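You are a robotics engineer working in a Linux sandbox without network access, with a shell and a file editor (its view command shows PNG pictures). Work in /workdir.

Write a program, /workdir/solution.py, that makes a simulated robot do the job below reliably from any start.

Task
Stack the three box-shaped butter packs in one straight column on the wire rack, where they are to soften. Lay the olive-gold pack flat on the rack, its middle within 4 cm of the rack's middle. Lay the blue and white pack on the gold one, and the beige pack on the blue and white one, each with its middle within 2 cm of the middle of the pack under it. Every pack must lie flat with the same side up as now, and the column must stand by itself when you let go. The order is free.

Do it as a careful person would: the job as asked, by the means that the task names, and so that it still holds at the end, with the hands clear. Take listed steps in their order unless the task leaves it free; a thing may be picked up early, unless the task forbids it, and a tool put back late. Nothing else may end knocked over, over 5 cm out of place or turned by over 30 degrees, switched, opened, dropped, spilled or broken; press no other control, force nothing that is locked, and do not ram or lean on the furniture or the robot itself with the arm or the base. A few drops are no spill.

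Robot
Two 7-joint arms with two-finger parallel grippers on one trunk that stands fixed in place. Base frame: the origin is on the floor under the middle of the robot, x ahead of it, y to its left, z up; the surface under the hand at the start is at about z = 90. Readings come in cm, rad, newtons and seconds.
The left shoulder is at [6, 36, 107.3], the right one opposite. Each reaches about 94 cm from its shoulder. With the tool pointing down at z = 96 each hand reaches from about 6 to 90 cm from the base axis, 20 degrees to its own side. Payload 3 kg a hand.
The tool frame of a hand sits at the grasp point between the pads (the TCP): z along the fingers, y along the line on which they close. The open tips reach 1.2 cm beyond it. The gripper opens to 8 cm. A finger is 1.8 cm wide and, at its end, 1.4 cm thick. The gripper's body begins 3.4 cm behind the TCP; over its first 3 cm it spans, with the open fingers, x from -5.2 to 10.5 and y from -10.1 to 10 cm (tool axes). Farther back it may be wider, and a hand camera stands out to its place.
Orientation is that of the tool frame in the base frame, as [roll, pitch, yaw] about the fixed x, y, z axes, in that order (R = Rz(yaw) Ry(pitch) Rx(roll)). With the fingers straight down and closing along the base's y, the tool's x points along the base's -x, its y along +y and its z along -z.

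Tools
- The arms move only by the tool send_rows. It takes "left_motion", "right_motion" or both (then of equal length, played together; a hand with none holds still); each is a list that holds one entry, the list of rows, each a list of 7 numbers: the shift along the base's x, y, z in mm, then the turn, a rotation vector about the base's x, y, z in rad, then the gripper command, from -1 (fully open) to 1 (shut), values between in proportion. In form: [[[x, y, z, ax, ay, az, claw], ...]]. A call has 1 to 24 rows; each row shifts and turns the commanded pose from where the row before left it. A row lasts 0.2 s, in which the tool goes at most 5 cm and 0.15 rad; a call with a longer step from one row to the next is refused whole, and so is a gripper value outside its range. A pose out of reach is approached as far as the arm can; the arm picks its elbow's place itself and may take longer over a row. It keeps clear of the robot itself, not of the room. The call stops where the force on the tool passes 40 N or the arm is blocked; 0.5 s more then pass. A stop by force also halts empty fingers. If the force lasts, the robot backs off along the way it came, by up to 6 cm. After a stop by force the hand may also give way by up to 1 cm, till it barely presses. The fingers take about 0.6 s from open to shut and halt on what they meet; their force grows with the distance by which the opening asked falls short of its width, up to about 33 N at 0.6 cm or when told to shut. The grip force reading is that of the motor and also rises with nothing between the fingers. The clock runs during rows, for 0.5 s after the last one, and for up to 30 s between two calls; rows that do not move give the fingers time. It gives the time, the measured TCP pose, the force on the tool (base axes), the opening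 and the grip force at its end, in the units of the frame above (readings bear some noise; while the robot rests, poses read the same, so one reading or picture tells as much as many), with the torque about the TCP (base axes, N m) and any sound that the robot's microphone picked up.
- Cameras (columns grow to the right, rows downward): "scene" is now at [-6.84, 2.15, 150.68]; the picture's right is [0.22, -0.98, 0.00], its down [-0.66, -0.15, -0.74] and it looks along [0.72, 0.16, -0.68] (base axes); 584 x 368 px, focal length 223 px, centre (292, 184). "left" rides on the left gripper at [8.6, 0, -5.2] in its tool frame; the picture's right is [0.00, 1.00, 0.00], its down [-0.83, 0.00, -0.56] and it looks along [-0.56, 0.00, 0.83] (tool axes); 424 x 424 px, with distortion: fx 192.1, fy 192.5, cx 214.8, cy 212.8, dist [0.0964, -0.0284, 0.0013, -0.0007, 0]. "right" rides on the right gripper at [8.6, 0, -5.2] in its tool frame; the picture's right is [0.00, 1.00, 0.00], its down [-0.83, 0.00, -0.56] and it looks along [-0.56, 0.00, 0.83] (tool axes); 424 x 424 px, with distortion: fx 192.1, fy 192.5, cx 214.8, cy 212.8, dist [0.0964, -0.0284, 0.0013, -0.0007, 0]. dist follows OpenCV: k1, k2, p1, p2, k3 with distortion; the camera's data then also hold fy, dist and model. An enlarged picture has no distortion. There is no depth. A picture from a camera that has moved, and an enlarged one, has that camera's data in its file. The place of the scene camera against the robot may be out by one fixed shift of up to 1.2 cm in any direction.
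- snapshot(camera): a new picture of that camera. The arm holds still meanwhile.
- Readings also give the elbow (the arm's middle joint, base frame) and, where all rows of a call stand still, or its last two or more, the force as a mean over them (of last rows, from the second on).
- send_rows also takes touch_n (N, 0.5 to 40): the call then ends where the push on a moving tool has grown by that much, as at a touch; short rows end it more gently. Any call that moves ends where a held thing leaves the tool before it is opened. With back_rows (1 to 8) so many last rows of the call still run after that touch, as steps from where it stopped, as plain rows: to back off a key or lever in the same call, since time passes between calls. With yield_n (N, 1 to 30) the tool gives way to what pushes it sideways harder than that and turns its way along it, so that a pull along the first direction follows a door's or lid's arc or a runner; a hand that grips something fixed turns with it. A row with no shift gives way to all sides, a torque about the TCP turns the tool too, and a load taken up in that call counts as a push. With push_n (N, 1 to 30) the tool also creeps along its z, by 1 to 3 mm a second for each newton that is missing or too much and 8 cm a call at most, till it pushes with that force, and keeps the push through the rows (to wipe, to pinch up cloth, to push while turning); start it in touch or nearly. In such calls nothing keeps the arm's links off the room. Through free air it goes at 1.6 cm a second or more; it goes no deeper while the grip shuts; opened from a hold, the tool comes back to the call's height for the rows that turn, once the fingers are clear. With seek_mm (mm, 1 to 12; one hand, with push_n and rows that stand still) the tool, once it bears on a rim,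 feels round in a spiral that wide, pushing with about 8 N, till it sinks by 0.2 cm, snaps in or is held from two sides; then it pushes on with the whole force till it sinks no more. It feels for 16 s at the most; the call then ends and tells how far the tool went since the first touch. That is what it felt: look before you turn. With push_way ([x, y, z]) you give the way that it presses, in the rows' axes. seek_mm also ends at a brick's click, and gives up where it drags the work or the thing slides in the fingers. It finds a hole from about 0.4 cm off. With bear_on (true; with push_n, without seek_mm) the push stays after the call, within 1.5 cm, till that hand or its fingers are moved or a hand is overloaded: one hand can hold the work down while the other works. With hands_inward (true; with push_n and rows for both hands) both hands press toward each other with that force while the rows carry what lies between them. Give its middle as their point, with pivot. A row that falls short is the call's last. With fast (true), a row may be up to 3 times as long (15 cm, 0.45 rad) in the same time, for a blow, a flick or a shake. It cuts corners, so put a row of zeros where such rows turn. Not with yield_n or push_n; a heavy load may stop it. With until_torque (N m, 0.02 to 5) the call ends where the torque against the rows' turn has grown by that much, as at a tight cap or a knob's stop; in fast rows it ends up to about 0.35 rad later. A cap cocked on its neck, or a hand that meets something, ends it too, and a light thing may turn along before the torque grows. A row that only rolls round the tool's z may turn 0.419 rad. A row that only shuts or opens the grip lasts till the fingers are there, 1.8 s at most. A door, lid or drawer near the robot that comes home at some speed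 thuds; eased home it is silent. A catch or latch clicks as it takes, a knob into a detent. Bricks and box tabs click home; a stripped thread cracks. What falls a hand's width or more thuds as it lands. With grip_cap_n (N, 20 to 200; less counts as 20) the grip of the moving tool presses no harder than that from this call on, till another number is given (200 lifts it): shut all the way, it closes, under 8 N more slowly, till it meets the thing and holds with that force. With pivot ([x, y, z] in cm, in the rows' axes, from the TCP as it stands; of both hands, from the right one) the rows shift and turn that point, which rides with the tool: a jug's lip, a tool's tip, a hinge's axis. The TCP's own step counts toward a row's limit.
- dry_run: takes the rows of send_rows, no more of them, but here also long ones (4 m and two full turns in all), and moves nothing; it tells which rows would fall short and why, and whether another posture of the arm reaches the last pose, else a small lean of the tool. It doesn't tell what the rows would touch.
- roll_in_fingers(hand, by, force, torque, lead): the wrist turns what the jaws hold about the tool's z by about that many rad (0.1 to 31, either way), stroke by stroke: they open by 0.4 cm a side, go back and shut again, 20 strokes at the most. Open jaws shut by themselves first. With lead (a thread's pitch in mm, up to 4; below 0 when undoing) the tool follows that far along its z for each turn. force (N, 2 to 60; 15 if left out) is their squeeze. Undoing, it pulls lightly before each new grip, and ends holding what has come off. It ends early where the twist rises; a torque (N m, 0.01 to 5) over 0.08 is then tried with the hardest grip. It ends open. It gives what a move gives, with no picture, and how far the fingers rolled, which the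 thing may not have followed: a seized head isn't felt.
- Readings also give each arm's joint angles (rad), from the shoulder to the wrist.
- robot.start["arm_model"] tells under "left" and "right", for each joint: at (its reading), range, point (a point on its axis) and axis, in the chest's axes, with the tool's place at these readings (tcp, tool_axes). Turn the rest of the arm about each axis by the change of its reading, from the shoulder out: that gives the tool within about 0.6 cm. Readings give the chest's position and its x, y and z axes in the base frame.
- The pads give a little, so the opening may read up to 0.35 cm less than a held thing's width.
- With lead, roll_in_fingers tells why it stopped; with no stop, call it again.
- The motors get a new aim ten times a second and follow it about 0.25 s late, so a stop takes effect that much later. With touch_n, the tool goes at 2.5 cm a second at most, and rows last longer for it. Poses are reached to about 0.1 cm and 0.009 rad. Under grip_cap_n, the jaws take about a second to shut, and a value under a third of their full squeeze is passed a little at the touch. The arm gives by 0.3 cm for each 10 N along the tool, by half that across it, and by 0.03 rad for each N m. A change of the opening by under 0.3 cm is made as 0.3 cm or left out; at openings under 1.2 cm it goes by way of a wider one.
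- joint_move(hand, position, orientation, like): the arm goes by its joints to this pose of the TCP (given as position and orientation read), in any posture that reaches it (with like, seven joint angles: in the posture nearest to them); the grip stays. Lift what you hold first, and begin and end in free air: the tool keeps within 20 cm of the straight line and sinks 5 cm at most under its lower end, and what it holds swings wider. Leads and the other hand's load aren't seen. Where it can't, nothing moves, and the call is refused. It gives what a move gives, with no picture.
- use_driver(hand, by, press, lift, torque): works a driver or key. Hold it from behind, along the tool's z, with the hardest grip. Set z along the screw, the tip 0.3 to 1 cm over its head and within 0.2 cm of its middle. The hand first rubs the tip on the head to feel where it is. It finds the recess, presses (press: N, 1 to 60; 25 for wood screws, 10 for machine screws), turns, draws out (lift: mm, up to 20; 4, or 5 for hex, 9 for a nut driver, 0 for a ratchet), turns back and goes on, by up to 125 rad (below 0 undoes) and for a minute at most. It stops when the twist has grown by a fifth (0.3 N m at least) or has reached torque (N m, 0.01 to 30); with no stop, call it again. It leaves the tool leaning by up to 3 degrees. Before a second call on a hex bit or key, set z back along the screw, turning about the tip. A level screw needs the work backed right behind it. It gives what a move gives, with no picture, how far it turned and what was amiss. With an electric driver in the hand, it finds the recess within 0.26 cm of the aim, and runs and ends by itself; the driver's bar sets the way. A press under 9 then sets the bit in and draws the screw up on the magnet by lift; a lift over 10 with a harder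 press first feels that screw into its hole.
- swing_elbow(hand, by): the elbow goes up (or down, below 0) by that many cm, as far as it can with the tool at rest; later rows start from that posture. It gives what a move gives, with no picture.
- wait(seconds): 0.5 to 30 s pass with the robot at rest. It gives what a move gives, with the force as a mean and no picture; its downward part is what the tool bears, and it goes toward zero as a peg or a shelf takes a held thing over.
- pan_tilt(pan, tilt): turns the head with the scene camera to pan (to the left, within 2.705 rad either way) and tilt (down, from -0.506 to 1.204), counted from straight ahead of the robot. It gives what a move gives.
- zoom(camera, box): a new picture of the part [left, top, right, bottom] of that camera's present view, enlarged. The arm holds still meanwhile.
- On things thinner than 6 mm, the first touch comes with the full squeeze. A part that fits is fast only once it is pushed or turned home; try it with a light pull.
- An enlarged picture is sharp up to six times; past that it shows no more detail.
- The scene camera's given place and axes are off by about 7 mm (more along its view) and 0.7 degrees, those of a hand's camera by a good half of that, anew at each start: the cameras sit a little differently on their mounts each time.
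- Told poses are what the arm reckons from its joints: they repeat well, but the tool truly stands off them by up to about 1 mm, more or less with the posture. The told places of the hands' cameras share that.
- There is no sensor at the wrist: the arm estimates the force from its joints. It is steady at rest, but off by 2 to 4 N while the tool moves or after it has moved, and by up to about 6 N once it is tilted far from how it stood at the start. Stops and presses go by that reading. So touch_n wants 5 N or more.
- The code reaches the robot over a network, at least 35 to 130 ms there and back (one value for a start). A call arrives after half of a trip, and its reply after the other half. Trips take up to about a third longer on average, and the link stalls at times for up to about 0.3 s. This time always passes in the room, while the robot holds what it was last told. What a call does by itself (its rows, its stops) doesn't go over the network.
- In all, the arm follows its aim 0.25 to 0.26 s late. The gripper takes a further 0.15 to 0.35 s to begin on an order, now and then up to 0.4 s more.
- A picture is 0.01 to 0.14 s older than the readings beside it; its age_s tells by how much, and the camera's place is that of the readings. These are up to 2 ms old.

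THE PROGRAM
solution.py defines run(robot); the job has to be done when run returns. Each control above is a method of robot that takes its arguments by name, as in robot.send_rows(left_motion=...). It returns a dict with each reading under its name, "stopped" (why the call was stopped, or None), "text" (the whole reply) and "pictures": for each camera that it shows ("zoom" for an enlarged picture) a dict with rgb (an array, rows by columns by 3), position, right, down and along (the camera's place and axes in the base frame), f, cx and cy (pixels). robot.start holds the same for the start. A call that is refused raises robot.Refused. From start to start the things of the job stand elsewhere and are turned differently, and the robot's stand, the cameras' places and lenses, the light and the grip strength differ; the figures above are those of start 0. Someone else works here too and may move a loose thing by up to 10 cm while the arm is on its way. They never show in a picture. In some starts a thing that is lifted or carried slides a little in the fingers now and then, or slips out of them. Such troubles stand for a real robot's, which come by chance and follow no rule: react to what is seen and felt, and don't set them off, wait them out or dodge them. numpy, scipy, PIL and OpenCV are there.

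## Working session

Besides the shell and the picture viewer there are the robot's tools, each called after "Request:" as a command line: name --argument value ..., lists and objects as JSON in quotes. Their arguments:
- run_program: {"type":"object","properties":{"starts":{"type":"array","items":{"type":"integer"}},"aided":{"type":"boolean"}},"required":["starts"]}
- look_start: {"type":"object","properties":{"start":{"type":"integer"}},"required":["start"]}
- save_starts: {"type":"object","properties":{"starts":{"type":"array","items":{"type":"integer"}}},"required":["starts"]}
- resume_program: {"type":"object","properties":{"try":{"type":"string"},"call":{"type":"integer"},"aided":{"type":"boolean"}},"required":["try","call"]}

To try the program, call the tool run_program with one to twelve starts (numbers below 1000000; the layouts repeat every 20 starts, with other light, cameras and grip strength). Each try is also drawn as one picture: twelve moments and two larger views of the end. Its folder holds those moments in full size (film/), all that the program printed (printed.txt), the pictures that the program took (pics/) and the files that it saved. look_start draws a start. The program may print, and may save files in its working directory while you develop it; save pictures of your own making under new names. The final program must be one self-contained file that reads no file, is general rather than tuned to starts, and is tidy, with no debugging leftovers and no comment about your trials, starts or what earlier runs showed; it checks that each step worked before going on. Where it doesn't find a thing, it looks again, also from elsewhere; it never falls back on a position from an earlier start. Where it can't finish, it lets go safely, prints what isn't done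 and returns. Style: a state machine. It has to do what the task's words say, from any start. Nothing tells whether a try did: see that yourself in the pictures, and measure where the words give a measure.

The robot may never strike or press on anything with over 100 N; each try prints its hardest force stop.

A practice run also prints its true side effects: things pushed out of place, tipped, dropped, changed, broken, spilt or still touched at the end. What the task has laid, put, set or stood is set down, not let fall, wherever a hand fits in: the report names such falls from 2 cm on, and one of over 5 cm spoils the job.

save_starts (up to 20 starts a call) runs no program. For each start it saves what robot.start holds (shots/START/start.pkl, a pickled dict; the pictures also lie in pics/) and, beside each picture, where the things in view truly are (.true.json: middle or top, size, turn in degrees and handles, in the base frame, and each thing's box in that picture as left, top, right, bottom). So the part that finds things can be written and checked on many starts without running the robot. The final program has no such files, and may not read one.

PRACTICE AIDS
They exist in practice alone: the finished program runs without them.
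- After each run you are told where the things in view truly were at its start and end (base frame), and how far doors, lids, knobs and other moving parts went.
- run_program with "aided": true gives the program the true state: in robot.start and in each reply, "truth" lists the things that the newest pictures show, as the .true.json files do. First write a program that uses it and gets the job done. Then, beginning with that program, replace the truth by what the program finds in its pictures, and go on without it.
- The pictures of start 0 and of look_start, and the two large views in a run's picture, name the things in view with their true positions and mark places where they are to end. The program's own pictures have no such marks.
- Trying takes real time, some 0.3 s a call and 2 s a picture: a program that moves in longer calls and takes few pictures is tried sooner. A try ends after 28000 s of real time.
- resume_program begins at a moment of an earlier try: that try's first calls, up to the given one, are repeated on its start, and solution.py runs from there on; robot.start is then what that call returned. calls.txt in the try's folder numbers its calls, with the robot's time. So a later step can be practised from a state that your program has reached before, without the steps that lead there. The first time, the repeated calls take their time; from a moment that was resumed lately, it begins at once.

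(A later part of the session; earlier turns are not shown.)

View /workdir/dev/m_scene_0.png

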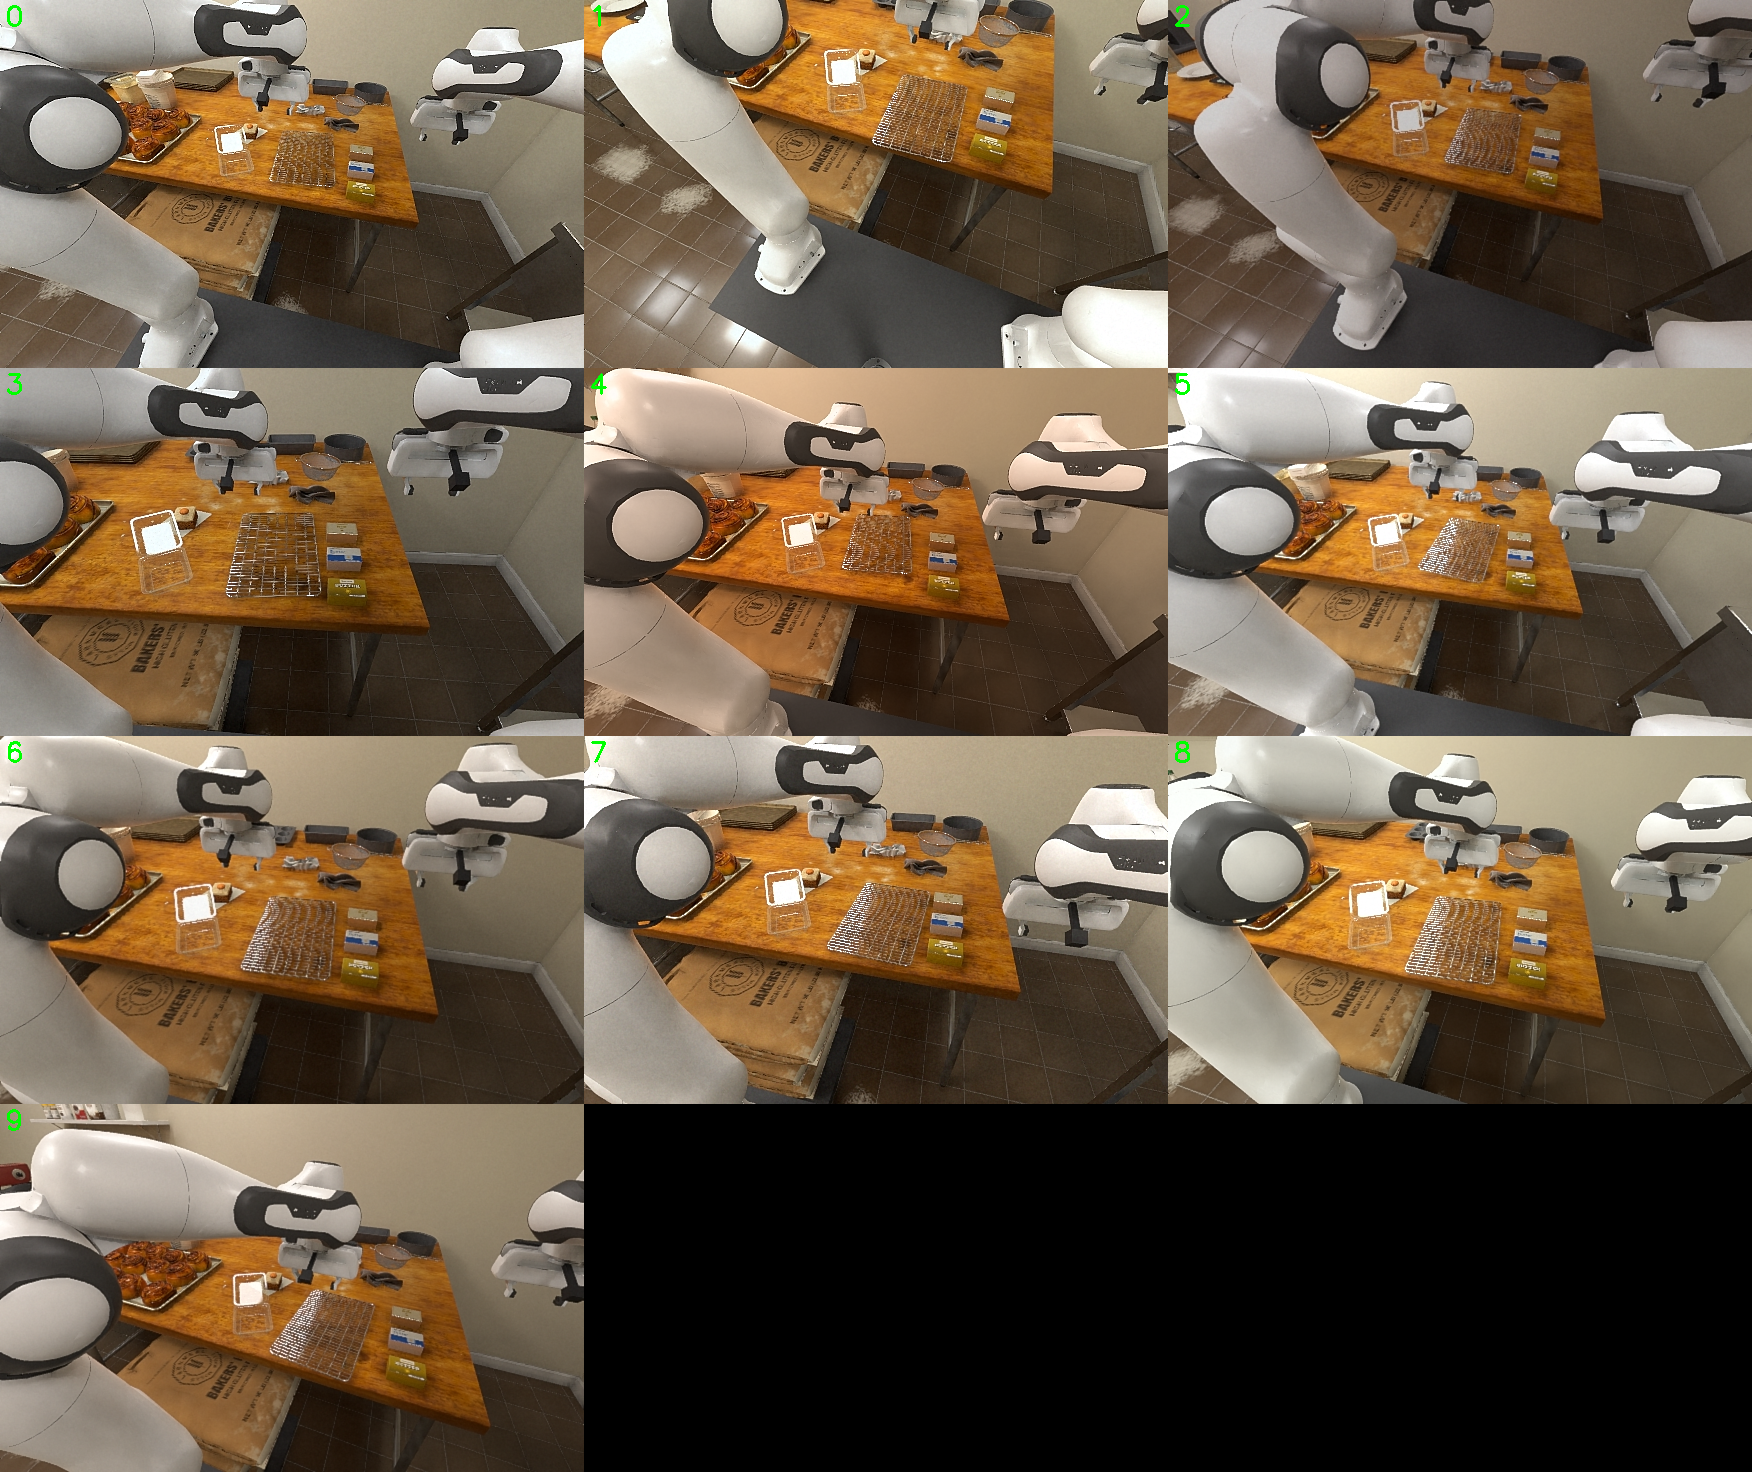

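View /workdir/dev/m_left_0.png

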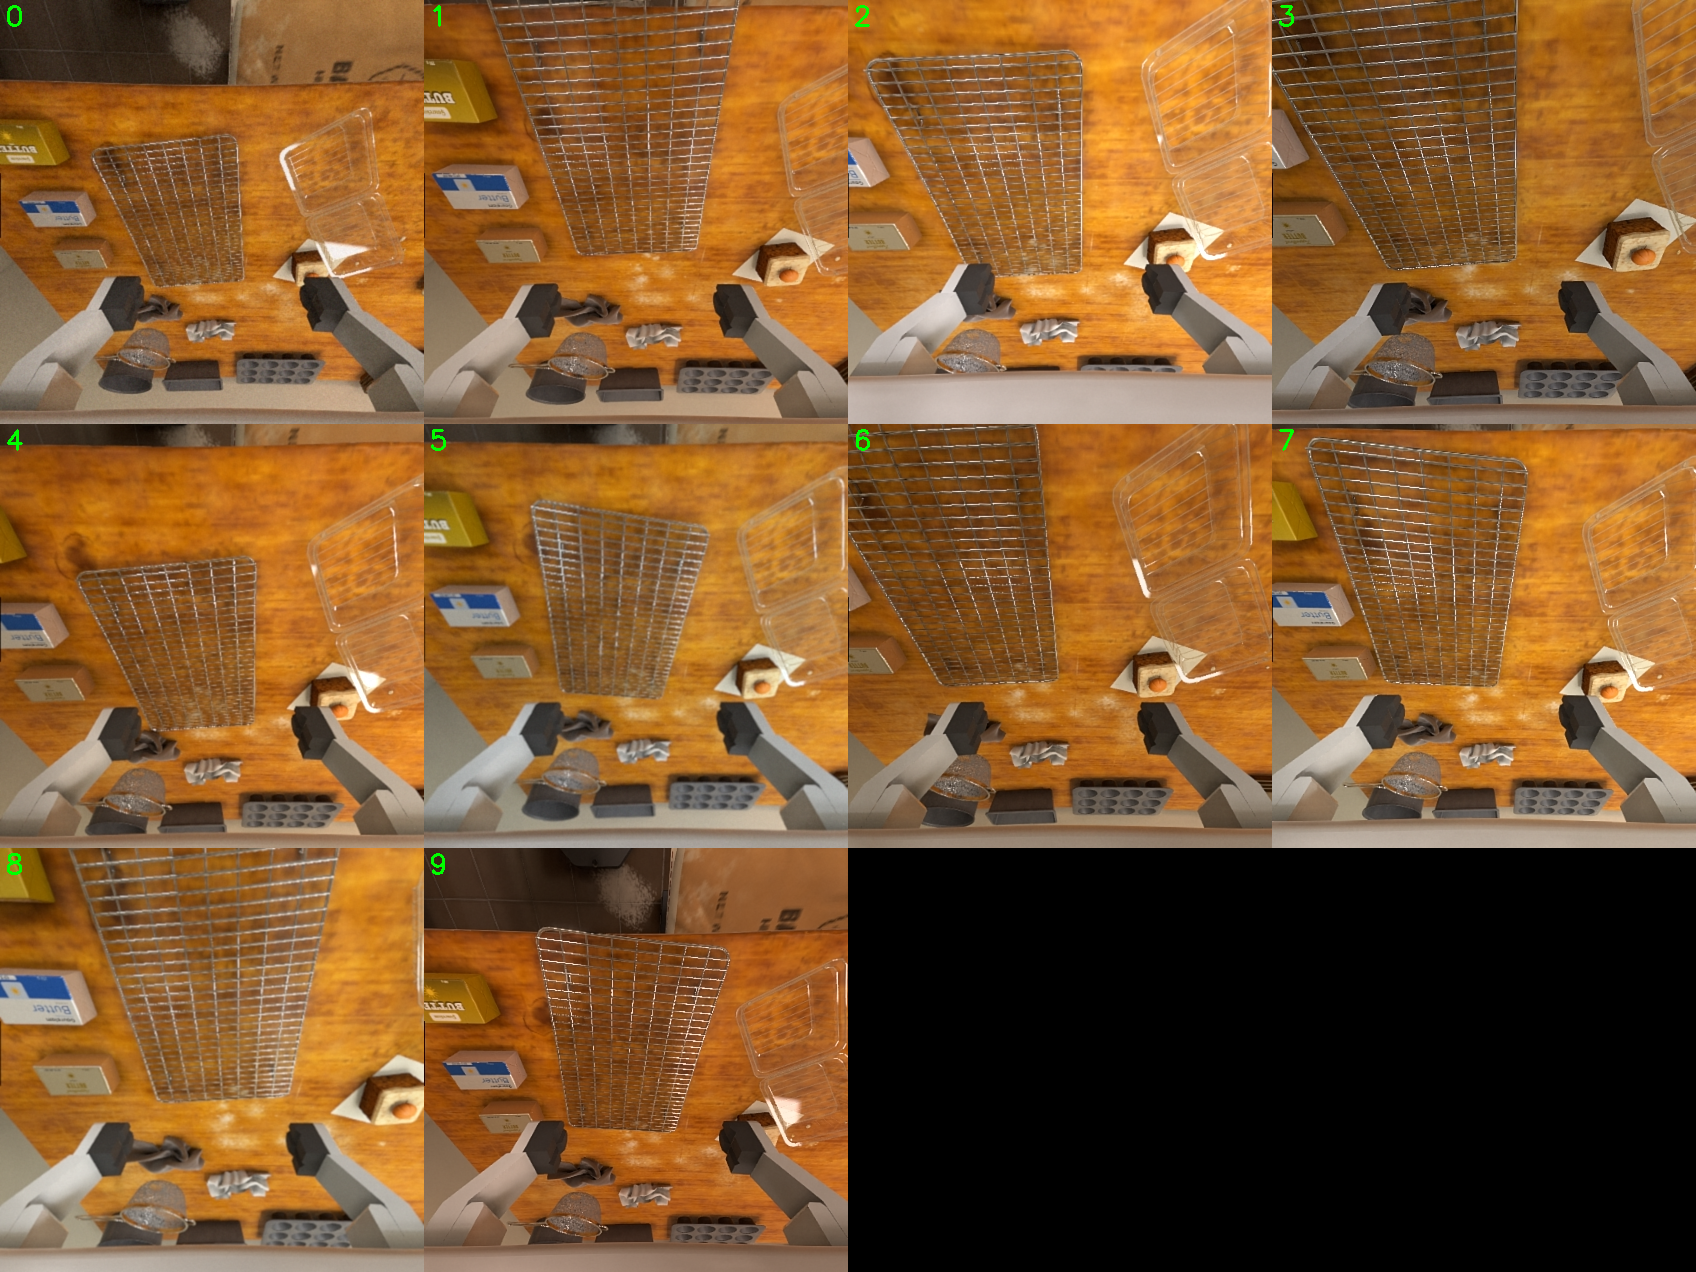

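View /workdir/dev/m_right_0.png

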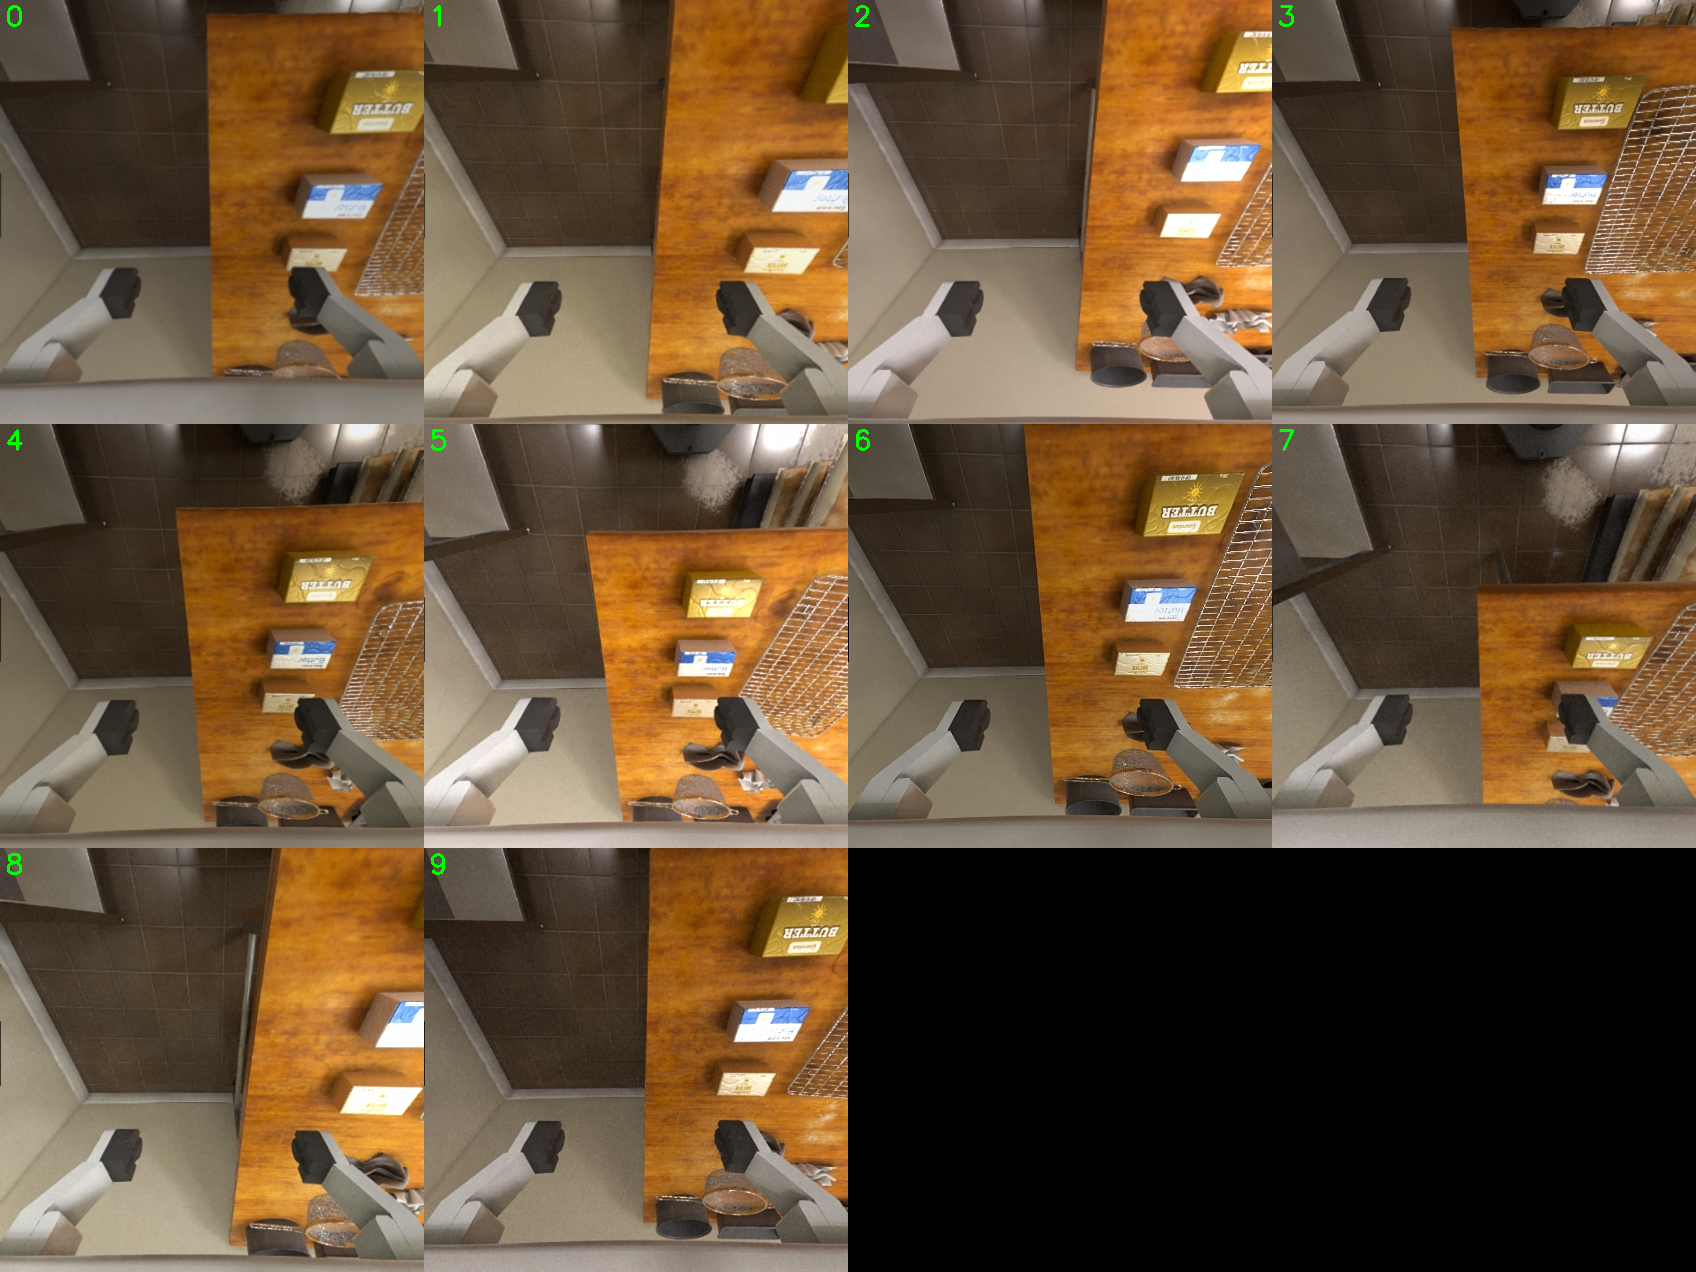

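```bash
cd /workdir; cat > solution.py <<'E'
import numpy as np, pickle, time
from scipy.spatial.transform import Rotation as Rot
def show(tag,r):
    print('==',tag); print(r['text']); print({k:v for k,v in r.items() if k not in('text','pictures','truth','arm_model') and not k.startswith(('left_','right_','chest'))}, list(r.get('pictures',{})))
def R_of(r,h): return Rot.from_euler('xyz',r[h+'_orientation']).as_matrix()
def tool(camdir,lean):
    a=np.radians(camdir); x=np.array([np.cos(a),np.sin(a),0]); z=np.array([0,0,-1.]); y=np.cross(z,x)
    return np.c_[x,y,z]@Rot.from_euler('y',-np.radians(lean)).as_matrix()
def rows(r,h,p,R,g,long=False):
    d=(np.array(p)-np.array(r[h+'_position']))*10; w=Rot.from_matrix(R@R_of(r,h).T).as_rotvec()
    n=1 if long else int(max(1,np.ceil(np.linalg.norm(d)/45),np.ceil(np.linalg.norm(w)/.14)))
    return [[*(d/n),*(w/n),g]]*n
def run(robot):
    r=robot.start
    print([m for m in dir(robot) if not m.startswith('_')])
    print(r['truth'])
    for p,c,l in [((82,-10,93),270,0),((82,-5,93),270,0),((82,-5,93),270,20),((75.4,14.4,103),216,20),((75.4,14.4,103),216,0),((56,-10,93),90,0),((90,-10,93),270,0)]:
        t=time.time()
        show(f'dry {p} {c} {l}',robot.dry_run(right_motion=[rows(r,'right',p,tool(c,l),-1,True)]))
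        print(time.time()-t)
    r=robot.pan_tilt(pan=0.05,tilt=0.68); show('pan',r)
    r=robot.zoom(camera='scene',box=[200,110,400,250]); show('zoom',r)
    print({k:(v.shape if k=='rgb' else v) for k,v in r['pictures']['zoom'].items()})
    r=robot.start
    r=robot.send_rows(right_motion=[rows(r,'right',(69,-10,108),tool(270,0),-1)]); show('move',r)
    r=robot.snapshot(camera='right'); show('snap',r)
    r=robot.zoom(camera='right',box=[112,20,312,220]); show('zoom',r)
    print({k:(v.shape if k=='rgb' else v) for k,v in r['pictures']['zoom'].items()})
    r=robot.wait(seconds=0.5)
    r=robot.send_rows(right_motion=[rows(r,'right',(69,-10,99),tool(270,0),-1)]); show('move',r)
    robot.snapshot(camera='right')
    r=robot.send_rows(right_motion=[rows(r,'right',(69,-10,92.3),tool(270,0),-1)],touch_n=8); show('move',r)
    robot.snapshot(camera='right')
    r=robot.send_rows(right_motion=[[[0,0,0,0,0,0,1]]]); show('shut',r)
    r=robot.send_rows(right_motion=[rows(r,'right',(69,-10,99),tool(270,0),1)]); show('move',r)
    robot.snapshot(camera='right')
    r=robot.wait(seconds=0.5); show('wait',r)
    r=robot.send_rows(right_motion=[rows(r,'right',(69,-10,91),tool(270,0),1)],touch_n=6); show('touch',r)
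    r=robot.send_rows(right_motion=[[[0,0,0,0,0,0,-1]]]); show('open',r)
    r=robot.send_rows(right_motion=[rows(r,'right',(69,-10,110),tool(270,0),-1)]); show('move',r)
E
```

```text
(no output)
```

Request:
run_program --starts '[0]' --aided true

```text
start 0: the program ran to its end; ended at 20 s after 24 calls; force stops 0; side effects: none; picture: runs/002_start0/film.png
truly, at the start (base frame, cm): butter pack middle [56.0, -10.0, 92.0], turned -90.0 degrees; cooling rack top [75.4, 14.4, 91.8], turned 7.0 degrees; butter pack middle [69.0, -10.0, 92.0], turned -90.0 degrees; butter pack middle [82.0, -10.0, 92.0], turned -90.0 degrees; clear cake box middle [60.2, 41.2, 91.8], turned -60.0 degrees; cooling rack middle [75.4, 14.4, 90.9], turned 7.0 degrees; cake box lid middle [74.1, 49.2, 94.3], turned to 162.0 degrees (shut 0.0, open 162.0)
truly, at the end (base frame, cm): butter pack middle [56.0, -10.0, 92.0], turned -90.0 degrees; cooling rack top [75.4, 14.4, 91.8], turned 7.0 degrees; butter pack middle [69.0, -10.1, 92.0], turned -90.0 degrees; butter pack middle [82.0, -10.0, 92.0], turned -90.0 degrees; cooling rack middle [75.4, 14.4, 90.9], turned 7.0 degrees; clear cake box middle [60.2, 41.2, 91.8], turned -60.0 degrees; cake box lid middle [74.1, 49.2, 94.3], turned to 162.0 degrees (shut 0.0, open 162.0); crumpled rag middle [108.4, 1.1, 91.6], its own corners [[112.7, 10.3, 90.1], [105.1, 1.5, 90.1], [102.6, -7.6, 90.1], [118.0, -1.8, 90.2]], 38% lying open
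truly, parts that move: cake box lid turns from 0 (shut) to 162 (open) degrees: 162 at the start, 162 to 162 on the way, 162 at the end
mmanded pose now lies on the row's line, as far along as the tool got
{'stopped': "stopped in row 2 (right hand): the force on the tool changed by as much as was asked; the commanded pose now lies on the row's line, as far along as the tool got", 'clock': 17.8, "right joints allow a turn about the tool's z of": [3.665, -2.967], 'head pan, tilt': [0.051, 0.679], 'stopped in row 2 (right hand)': "the force on the tool changed by as much as was asked; the commanded pose now lies on the row's line, as far along as the tool got"} []
== open
clock: 18.9
left_position: [55.01, 21.71, 120.99]
left_orientation: [3.142, 0.0, -3.142]
left_ft_force: [-0.9, -0.4, -0.2]
left_mean force: [-0.93, -0.38, -0.26]
left_moment: [-0.06, -0.01, 0.07]
left_opening: 7.99
left_grip_force: 0.0
left_joint angles: [0.187, -0.162, 0.089, 1.897, 0.014, 1.407, 0.272]
left_elbow: [8.78, 34.72, 139.81]
right_position: [69.07, -10.01, 92.27]
right_orientation: [-3.138, 0.002, -1.573]
right_ft_force: [0.7, -1.7, -0.3]
right_mean force: [0.53, -1.75, -0.37]
right_moment: [0.22, 0.17, 0.17]
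right_opening: 7.99
right_grip_force: 0.1
right_joint angles: [0.192, 0.574, 0.234, 1.66, -0.157, 0.925, -1.086]
right_elbow: [29.09, -29.61, 129.5]
right joints allow a turn about the tool's z of: [3.665, -2.967]
chest position: [0.02, -0.02, 107.3]
chest axes: [[1.0, 0.0, 0.0], [0.0, 1.0, 0.0], [0.0, 0.0, 1.0]]
head pan, tilt: [0.051, 0.679]
{'stopped': None, 'clock': 18.9, "right joints allow a turn about the tool's z of": [3.665, -2.967], 'head pan, tilt': [0.051, 0.679]} []
== move
clock: 20.3
left_position: [55.03, 21.7, 120.98]
left_orientation: [3.142, 0.0, -3.142]
left_ft_force: [-0.4, 0.5, -0.5]
left_moment: [-0.25, -0.04, 0.08]
left_opening: 7.99
left_grip_force: 0.1
left_joint angles: [0.187, -0.162, 0.089, 1.897, 0.014, 1.407, 0.272]
left_elbow: [8.78, 34.72, 139.81]
right_position: [68.97, -10.02, 110.01]
right_orientation: [3.138, 0.003, -1.572]
right_ft_force: [0.9, -0.6, 0.4]
right_moment: [0.28, 0.15, -0.09]
right_opening: 7.99
right_grip_force: 0.1
right_joint angles: [0.18, 0.419, 0.265, 1.431, -0.106, 1.306, -1.119]
right_elbow: [25.4, -30.31, 132.9]
right joints allow a turn about the tool's z of: [3.316, -2.618]
chest position: [0.04, -0.02, 107.3]
chest axes: [[1.0, 0.0, -0.0002], [0.0, 1.0, 0.0], [0.0002, 0.0, 1.0]]
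head pan, tilt: [0.051, 0.679]
{'stopped': None, 'clock': 20.3, "right joints allow a turn about the tool's z of": [3.316, -2.618], 'head pan, tilt': [0.051, 0.679]} []
```

```bash
cd /workdir; ls runs/002_start0 runs/002_start0/pics; cat runs/002_start0/calls.txt | cut -c1-200; grep -v -E "^(left_|chest|head)" runs/002_start0/printed.txt | cut -c1-900 | head -150
```

```text
runs/002_start0:
calls.txt
film
film.png
pics
printed.txt
solution.py

runs/002_start0/pics:
000_left.json
000_left.png
000_right.json
000_right.png
000_scene.json
000_scene.png
009_zoom.json
009_zoom.png
011_right.json
011_right.png
012_zoom.json
012_zoom.png
016_right.json
016_right.png
018_right.json
018_right.png
022_right.json
022_right.png
1 0.1 s dry_run
2 0.1 s dry_run
3 0.1 s dry_run
4 0.2 s dry_run
5 0.2 s dry_run
6 0.3 s dry_run
7 0.3 s dry_run
8 1.5 s pan_tilt
9 1.5 s zoom
10 4.5 s send_rows
11 4.5 s snapshot
12 4.6 s zoom
13 5.6 s wait
14 6.8 s send_rows
15 6.8 s snapshot
16 10.1 s send_rows
17 10.1 s snapshot
18 12.0 s send_rows
19 12.9 s send_rows
20 13.0 s snapshot
21 14.1 s wait
22 17.8 s send_rows
23 18.9 s send_rows
24 20.3 s send_rows
['Refused', 'start']
[{'name': 'butter pack', 'centre': [56.0, -10.0, 92.0], 'size': [10.0, 6.2, 4.0], 'yaw': -90.0, 'tilt': 0, 'foot_top_z': [90.0, 94.0]}, {'name': 'cooling rack', 'top': [75.4, 14.4, 91.8], 'size': [38.0, 24.0], 'yaw': 7.0}, {'name': 'butter pack', 'centre': [69.0, -10.0, 92.0], 'size': [10.0, 6.2, 4.0], 'yaw': -90.0, 'tilt': 0, 'foot_top_z': [90.0, 94.0]}, {'name': 'butter pack', 'centre': [82.0, -10.0, 92.0], 'size': [10.0, 6.2, 4.0], 'yaw': -90.0, 'tilt': 0, 'foot_top_z': [90.0, 94.0]}, {'name': 'clear cake box', 'centre': [60.2, 41.2, 91.8], 'size': [12.8, 15.2, 3.6], 'yaw': -60.0, 'tilt': 0, 'foot_top_z': [90.0, 93.6]}, {'name':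 'cooling rack', 'centre': [75.4, 14.4, 90.9], 'size': [40.0, 26.0, 1.8], 'yaw': 7.0, 'tilt': 0, 'foot_top_z': [90.0, 91.8]}, {'name': 'cake box lid', 'centre': [74.1, 49.2, 94.3], 'handles': [[80.1, 52.6, 98.3]], 'moves': 'turns', 'axis': [-0.5, 0.87, 0.0], 'p
== dry (82, -10, 93) 270 0
every row is in reach
{'stopped': None, 'every row is in reach': ''} []
0.2441267967224121
== dry (82, -5, 93) 270 0
right hand would fall short: row 1 (row 1: the arm is stretched; short by 2.4 cm and 0.087 rad; no clear posture reaches the last pose from here; it does with the tool turned by [0.0, -0.524, 0.0] rad about the base axes)
{'stopped': None, 'right hand would fall short': 'row 1 (row 1: the arm is stretched; short by 2.4 cm and 0.087 rad; no clear posture reaches the last pose from here; it does with the tool turned by [0.0, -0.524, 0.0] rad about the base axes)'} []
0.40091753005981445
== dry (82, -5, 93) 270 20
every row is in reach
{'stopped': None, 'every row is in reach': ''} []
0.11602330207824707
== dry (75.4, 14.4, 103) 216 20
every row is in reach
{'stopped': None, 'every row is in reach': ''} []
0.3120272159576416
== dry (75.4, 14.4, 103) 216 0
right hand would fall short: row 1 (row 1: the arm is stretched; short by 9.9 cm and 0.122 rad; no clear posture reaches the last pose from here)
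{'stopped': None, 'right hand would fall short': 'row 1 (row 1: the arm is stretched; short by 9.9 cm and 0.122 rad; no clear posture reaches the last pose from here)'} []
0.40810108184814453
== dry (56, -10, 93) 90 0
every row is in reach
{'stopped': None, 'every row is in reach': ''} []
0.1285111904144287
== dry (90, -10, 93) 270 0
right hand would fall short: row 1 (row 1: the arm is stretched; short by 10.0 cm and 0.384 rad; no clear posture reaches the last pose from here)
{'stopped': None, 'right hand would fall short': 'row 1 (row 1: the arm is stretched; short by 10.0 cm and 0.384 rad; no clear posture reaches the last pose from here)'} []
0.3044414520263672
== pan
clock: 1.5
right_position: [61.72, -29.32, 114.32]
right_orientation: [3.142, 0.0, -3.141]
right_ft_force: [-0.2, 0.3, 0.1]
right_moment: [-0.07, -0.04, 0.0]
right_opening: 7.99
right_grip_force: 0.0
right_joint angles: [0.082, 0.0, 0.037, 1.881, 0.0, 1.26, 0.119]
right_elbow: [14.19, -34.99, 138.92]
{'stopped': None, 'clock': 1.5, 'head pan, tilt': [0.051, 0.679]} []
== zoom
2.63 times; it has an f, cx and cy of its own
{'stopped': None, '2.63 times; it has an f, cx and cy of its own': ''} ['zoom']
{'position': array([ -6.27,   0.51, 151.32]), 'right': array([ 0.0503, -0.9987,  0.    ]), 'down': array([-0.6274, -0.0316, -0.7781]), 'along': array([ 0.7771,  0.0391, -0.6282]), 'f': 587.1, 'cx': 271.0, 'cy': 194.5, 'age_s': 0.031, 'rgb': (368, 584, 3)}
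== move
clock: 4.5
right_position: [69.05, -10.03, 107.96]
right_orientation: [3.138, 0.004, -1.566]
right_ft_force: [0.6, -1.0, -0.5]
right_moment: [0.07, 0.0, 0.0]
right_opening: 7.99
right_grip_force: 0.1
right_joint angles: [0.188, 0.429, 0.251, 1.47, -0.105, 1.258, -1.126]
right_elbow: [25.72, -30.2, 132.68]
right joints allow a turn about the tool's z of: [3.316, -2.618]
{'stopped': None, 'clock': 4.5, "right joints allow a turn about the tool's z of": [3.316, -2.618], 'head pan, tilt': [0.051, 0.679]} []
== snap
taken
{'stopped': None, 'taken': ''} ['right']
== zoom
2.17 times; it has an f, cx and cy of its own
{'stopped': None, '2.17 times; it has an f, cx and cy of its own': ''} ['zoom']
{'position': array([ 69.08, -18.63, 113.06]), 'right': array([-1.    , -0.004 ,  0.0013]), 'down': array([-0.0025,  0.8239,  0.5668]), 'along': array([-0.0033,  0.5667, -0.8239]), 'f': 416.7, 'cx': 217.4, 'cy': 401.1, 'age_s': 0.033, 'rgb': (424, 424, 3)}
== move
clock: 6.8
right_position: [69.02, -10.0, 99.06]
right_orientation: [3.14, -0.003, -1.569]
right_ft_force: [1.0, -1.6, 1.3]
right_moment: [0.18, 0.13, 0.1]
right_opening: 7.99
right_grip_force: 0.0
right_joint angles: [0.192, 0.492, 0.241, 1.604, -0.133, 1.065, -1.103]
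right_elbow: [27.22, -29.9, 131.38]
right joints allow a turn about the tool's z of: [3.316, -2.967]
{'stopped': None, 'clock': 6.8, "right joints allow a turn about the tool's z of": [3.316, -2.967], 'head pan, tilt': [0.051, 0.679]} []
== move
clock: 10.1
right_position: [68.98, -10.06, 92.28]
right_orientation: [3.14, -0.003, -1.569]
right_ft_force: [-0.1, -1.4, 0.2]
right_moment: [0.09, -0.01, 0.1]
right_opening: 7.99
right_grip_force: 0.1
right_joint angles: [0.197, 0.574, 0.229, 1.656, -0.157, 0.932, -1.087]
right_elbow: [29.09, -29.51, 129.51]
right joints allow a turn about the tool's z of: [3.665, -2.967]
{'stopped': None, 'clock': 10.1, "right joints allow a turn about the tool's z of": [3.665, -2.967], 'head pan, tilt': [0.051, 0.679]} []
== shut
clock: 12.0
right_position: [68.96, -9.96, 92.25]
right_orientation: [-3.14, -0.003, -1.569]
right_ft_force: [1.9, 0.0, 0.8]
right_mean force: [1.81, -0.25, 0.91]
right_moment: [0.1, 0.22, 0.04]
right_opening: 6.2
right_grip_force: 32.3
right_joint angles: [0.199, 0.572, 0.229, 1.66, -0.159, 0.929, -1.084]
right_elbow: [29.01, -29.5, 129.49]
right joints allow a turn about the tool's z of: [3.665, -2.967]
{'stopped': None, 'clock': 12.0, "right joints allow a turn about the tool's z of": [3.665, -2.967], 'head pan, tilt': [0.051, 0.679]} []
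== move
clock: 12.9
right_position: [68.98, -10.03, 99.0]
right_orientation: [-3.138, -0.001, -1.578]
right_ft_force: [1.6, -1.1, -0.9]
right_moment: [0.12, 0.2, 0.24]
right_opening: 6.2
right_grip_force: 32.6
right_joint angles: [0.188, 0.489, 0.244, 1.613, -0.134, 1.054, -1.093]
right_elbow: [27.1, -29.91, 131.37]
right joints allow a turn about the tool's z of: [3.316, -2.967]
{'stopped': None, 'clock': 12.9, "right joints allow a turn about the tool's z of": [3.316, -2.967], 'head pan, tilt': [0.051, 0.679]} []
== wait
clock: 14.1
right_position: [68.99, -10.03, 98.98]
right_orientation: [-3.138, -0.001, -1.578]
right_ft_force: [0.3, -0.8, -0.2]
right_mean force: [0.36, -0.78, -0.28]
right_moment: [0.11, 0.08, 0.22]
right_opening: 6.2
right_grip_force: 32.8
right_joint angles: [0.188, 0.489, 0.244, 1.613, -0.134, 1.054, -1.093]
right_elbow: [27.1, -29.91, 131.37]
{'stopped': None, 'clock': 14.1, 'head pan, tilt': [0.051, 0.679]} []
== touch
clock: 17.8
right_position: [69.07, -10.01, 92.26]
right_orientation: [-3.14, 0.002, -1.573]
right_ft_force: [0.6, -2.0, -1.3]
right_moment: [0.29, 0.11, 0.15]
right_opening: 6.2
right_grip_force: 33.1
right_joint angles: [0.192, 0.574, 0.234, 1.66, -0.157, 0.925, -1.086]
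right_elbow: [29.09, -29.61, 129.5]
right joints allow a turn about the tool's z of: [3.665, -2.967]
stopped in row 2 (right hand): the force on the tool changed by as much as was asked; the commanded pose now lies on the row's line, as far along as the tool got
{'stopped': "stopped in row 2 (right hand): the force on the tool changed by as much as was asked; the commanded pose now lies on the row's line, as far along as the tool got", 'clock': 17.8, "right joints allow a turn about the tool's z of": [3.665, -2.967], 'head pan, tilt': [0.051, 0.679], 'stopped in row 2 (right hand)': "the force on the tool changed by as much as was asked; the commanded pose now lies on the row's line, as far along as the tool got"} []
== open
clock: 18.9
right_position: [69.07, -10.01, 92.27]
right_orientation: [-3.138, 0.002, -1.573]
right_ft_force: [0.7, -1.7, -0.3]
right_mean force: [0.53, -1.75, -0.37]
right_moment: [0.22, 0.17, 0.17]
right_opening: 7.99
right_grip_force: 0.1
right_joint angles: [0.192, 0.574, 0.234, 1.66, -0.157, 0.925, -1.086]
right_elbow: [29.09, -29.61, 129.5]
right joints allow a turn about the tool's z of: [3.665, -2.967]
```

View /workdir/runs/002_start0/film.png

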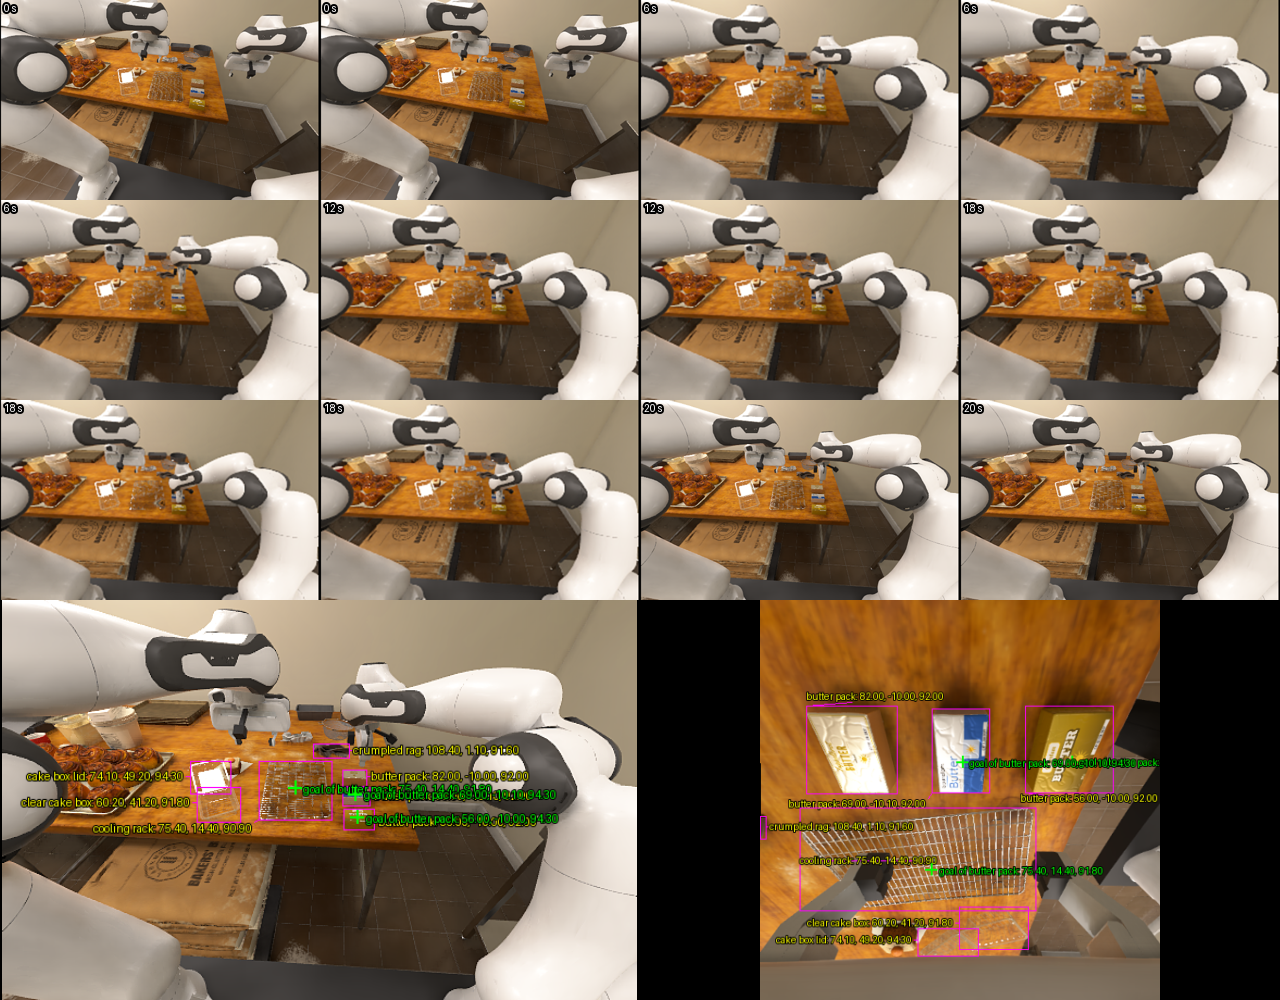

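```bash
cd /workdir; cat > dev/mont.py <<'E'
import sys,cv2,numpy as np,os
def mont(files,out,cols=3,h=424):
    ims=[]
    for f in files:
        im=cv2.imread(f) if isinstance(f,str) else f
        im=cv2.resize(im,(int(im.shape[1]*h/im.shape[0]),h),interpolation=cv2.INTER_AREA)
        if isinstance(f,str): cv2.putText(im,os.path.basename(f)[:-4],(3,14),0,0.5,(0,255,0),1)
        ims.append(im)
    rows=[np.hstack(ims[i:i+cols]) for i in range(0,len(ims),cols)]
    w=max(r.shape[1] for r in rows)
    cv2.imwrite(out,np.vstack([np.pad(r,((0,0),(0,w-r.shape[1]),(0,0))) for r in rows]))
if __name__=='__main__':
    mont(sys.argv[3:],sys.argv[1],int(sys.argv[2]))
E
python3 dev/mont.py dev/a.png 3 runs/002_start0/pics/0{09,11,12,16,18,22}*.png
```

```text
(no output)
```

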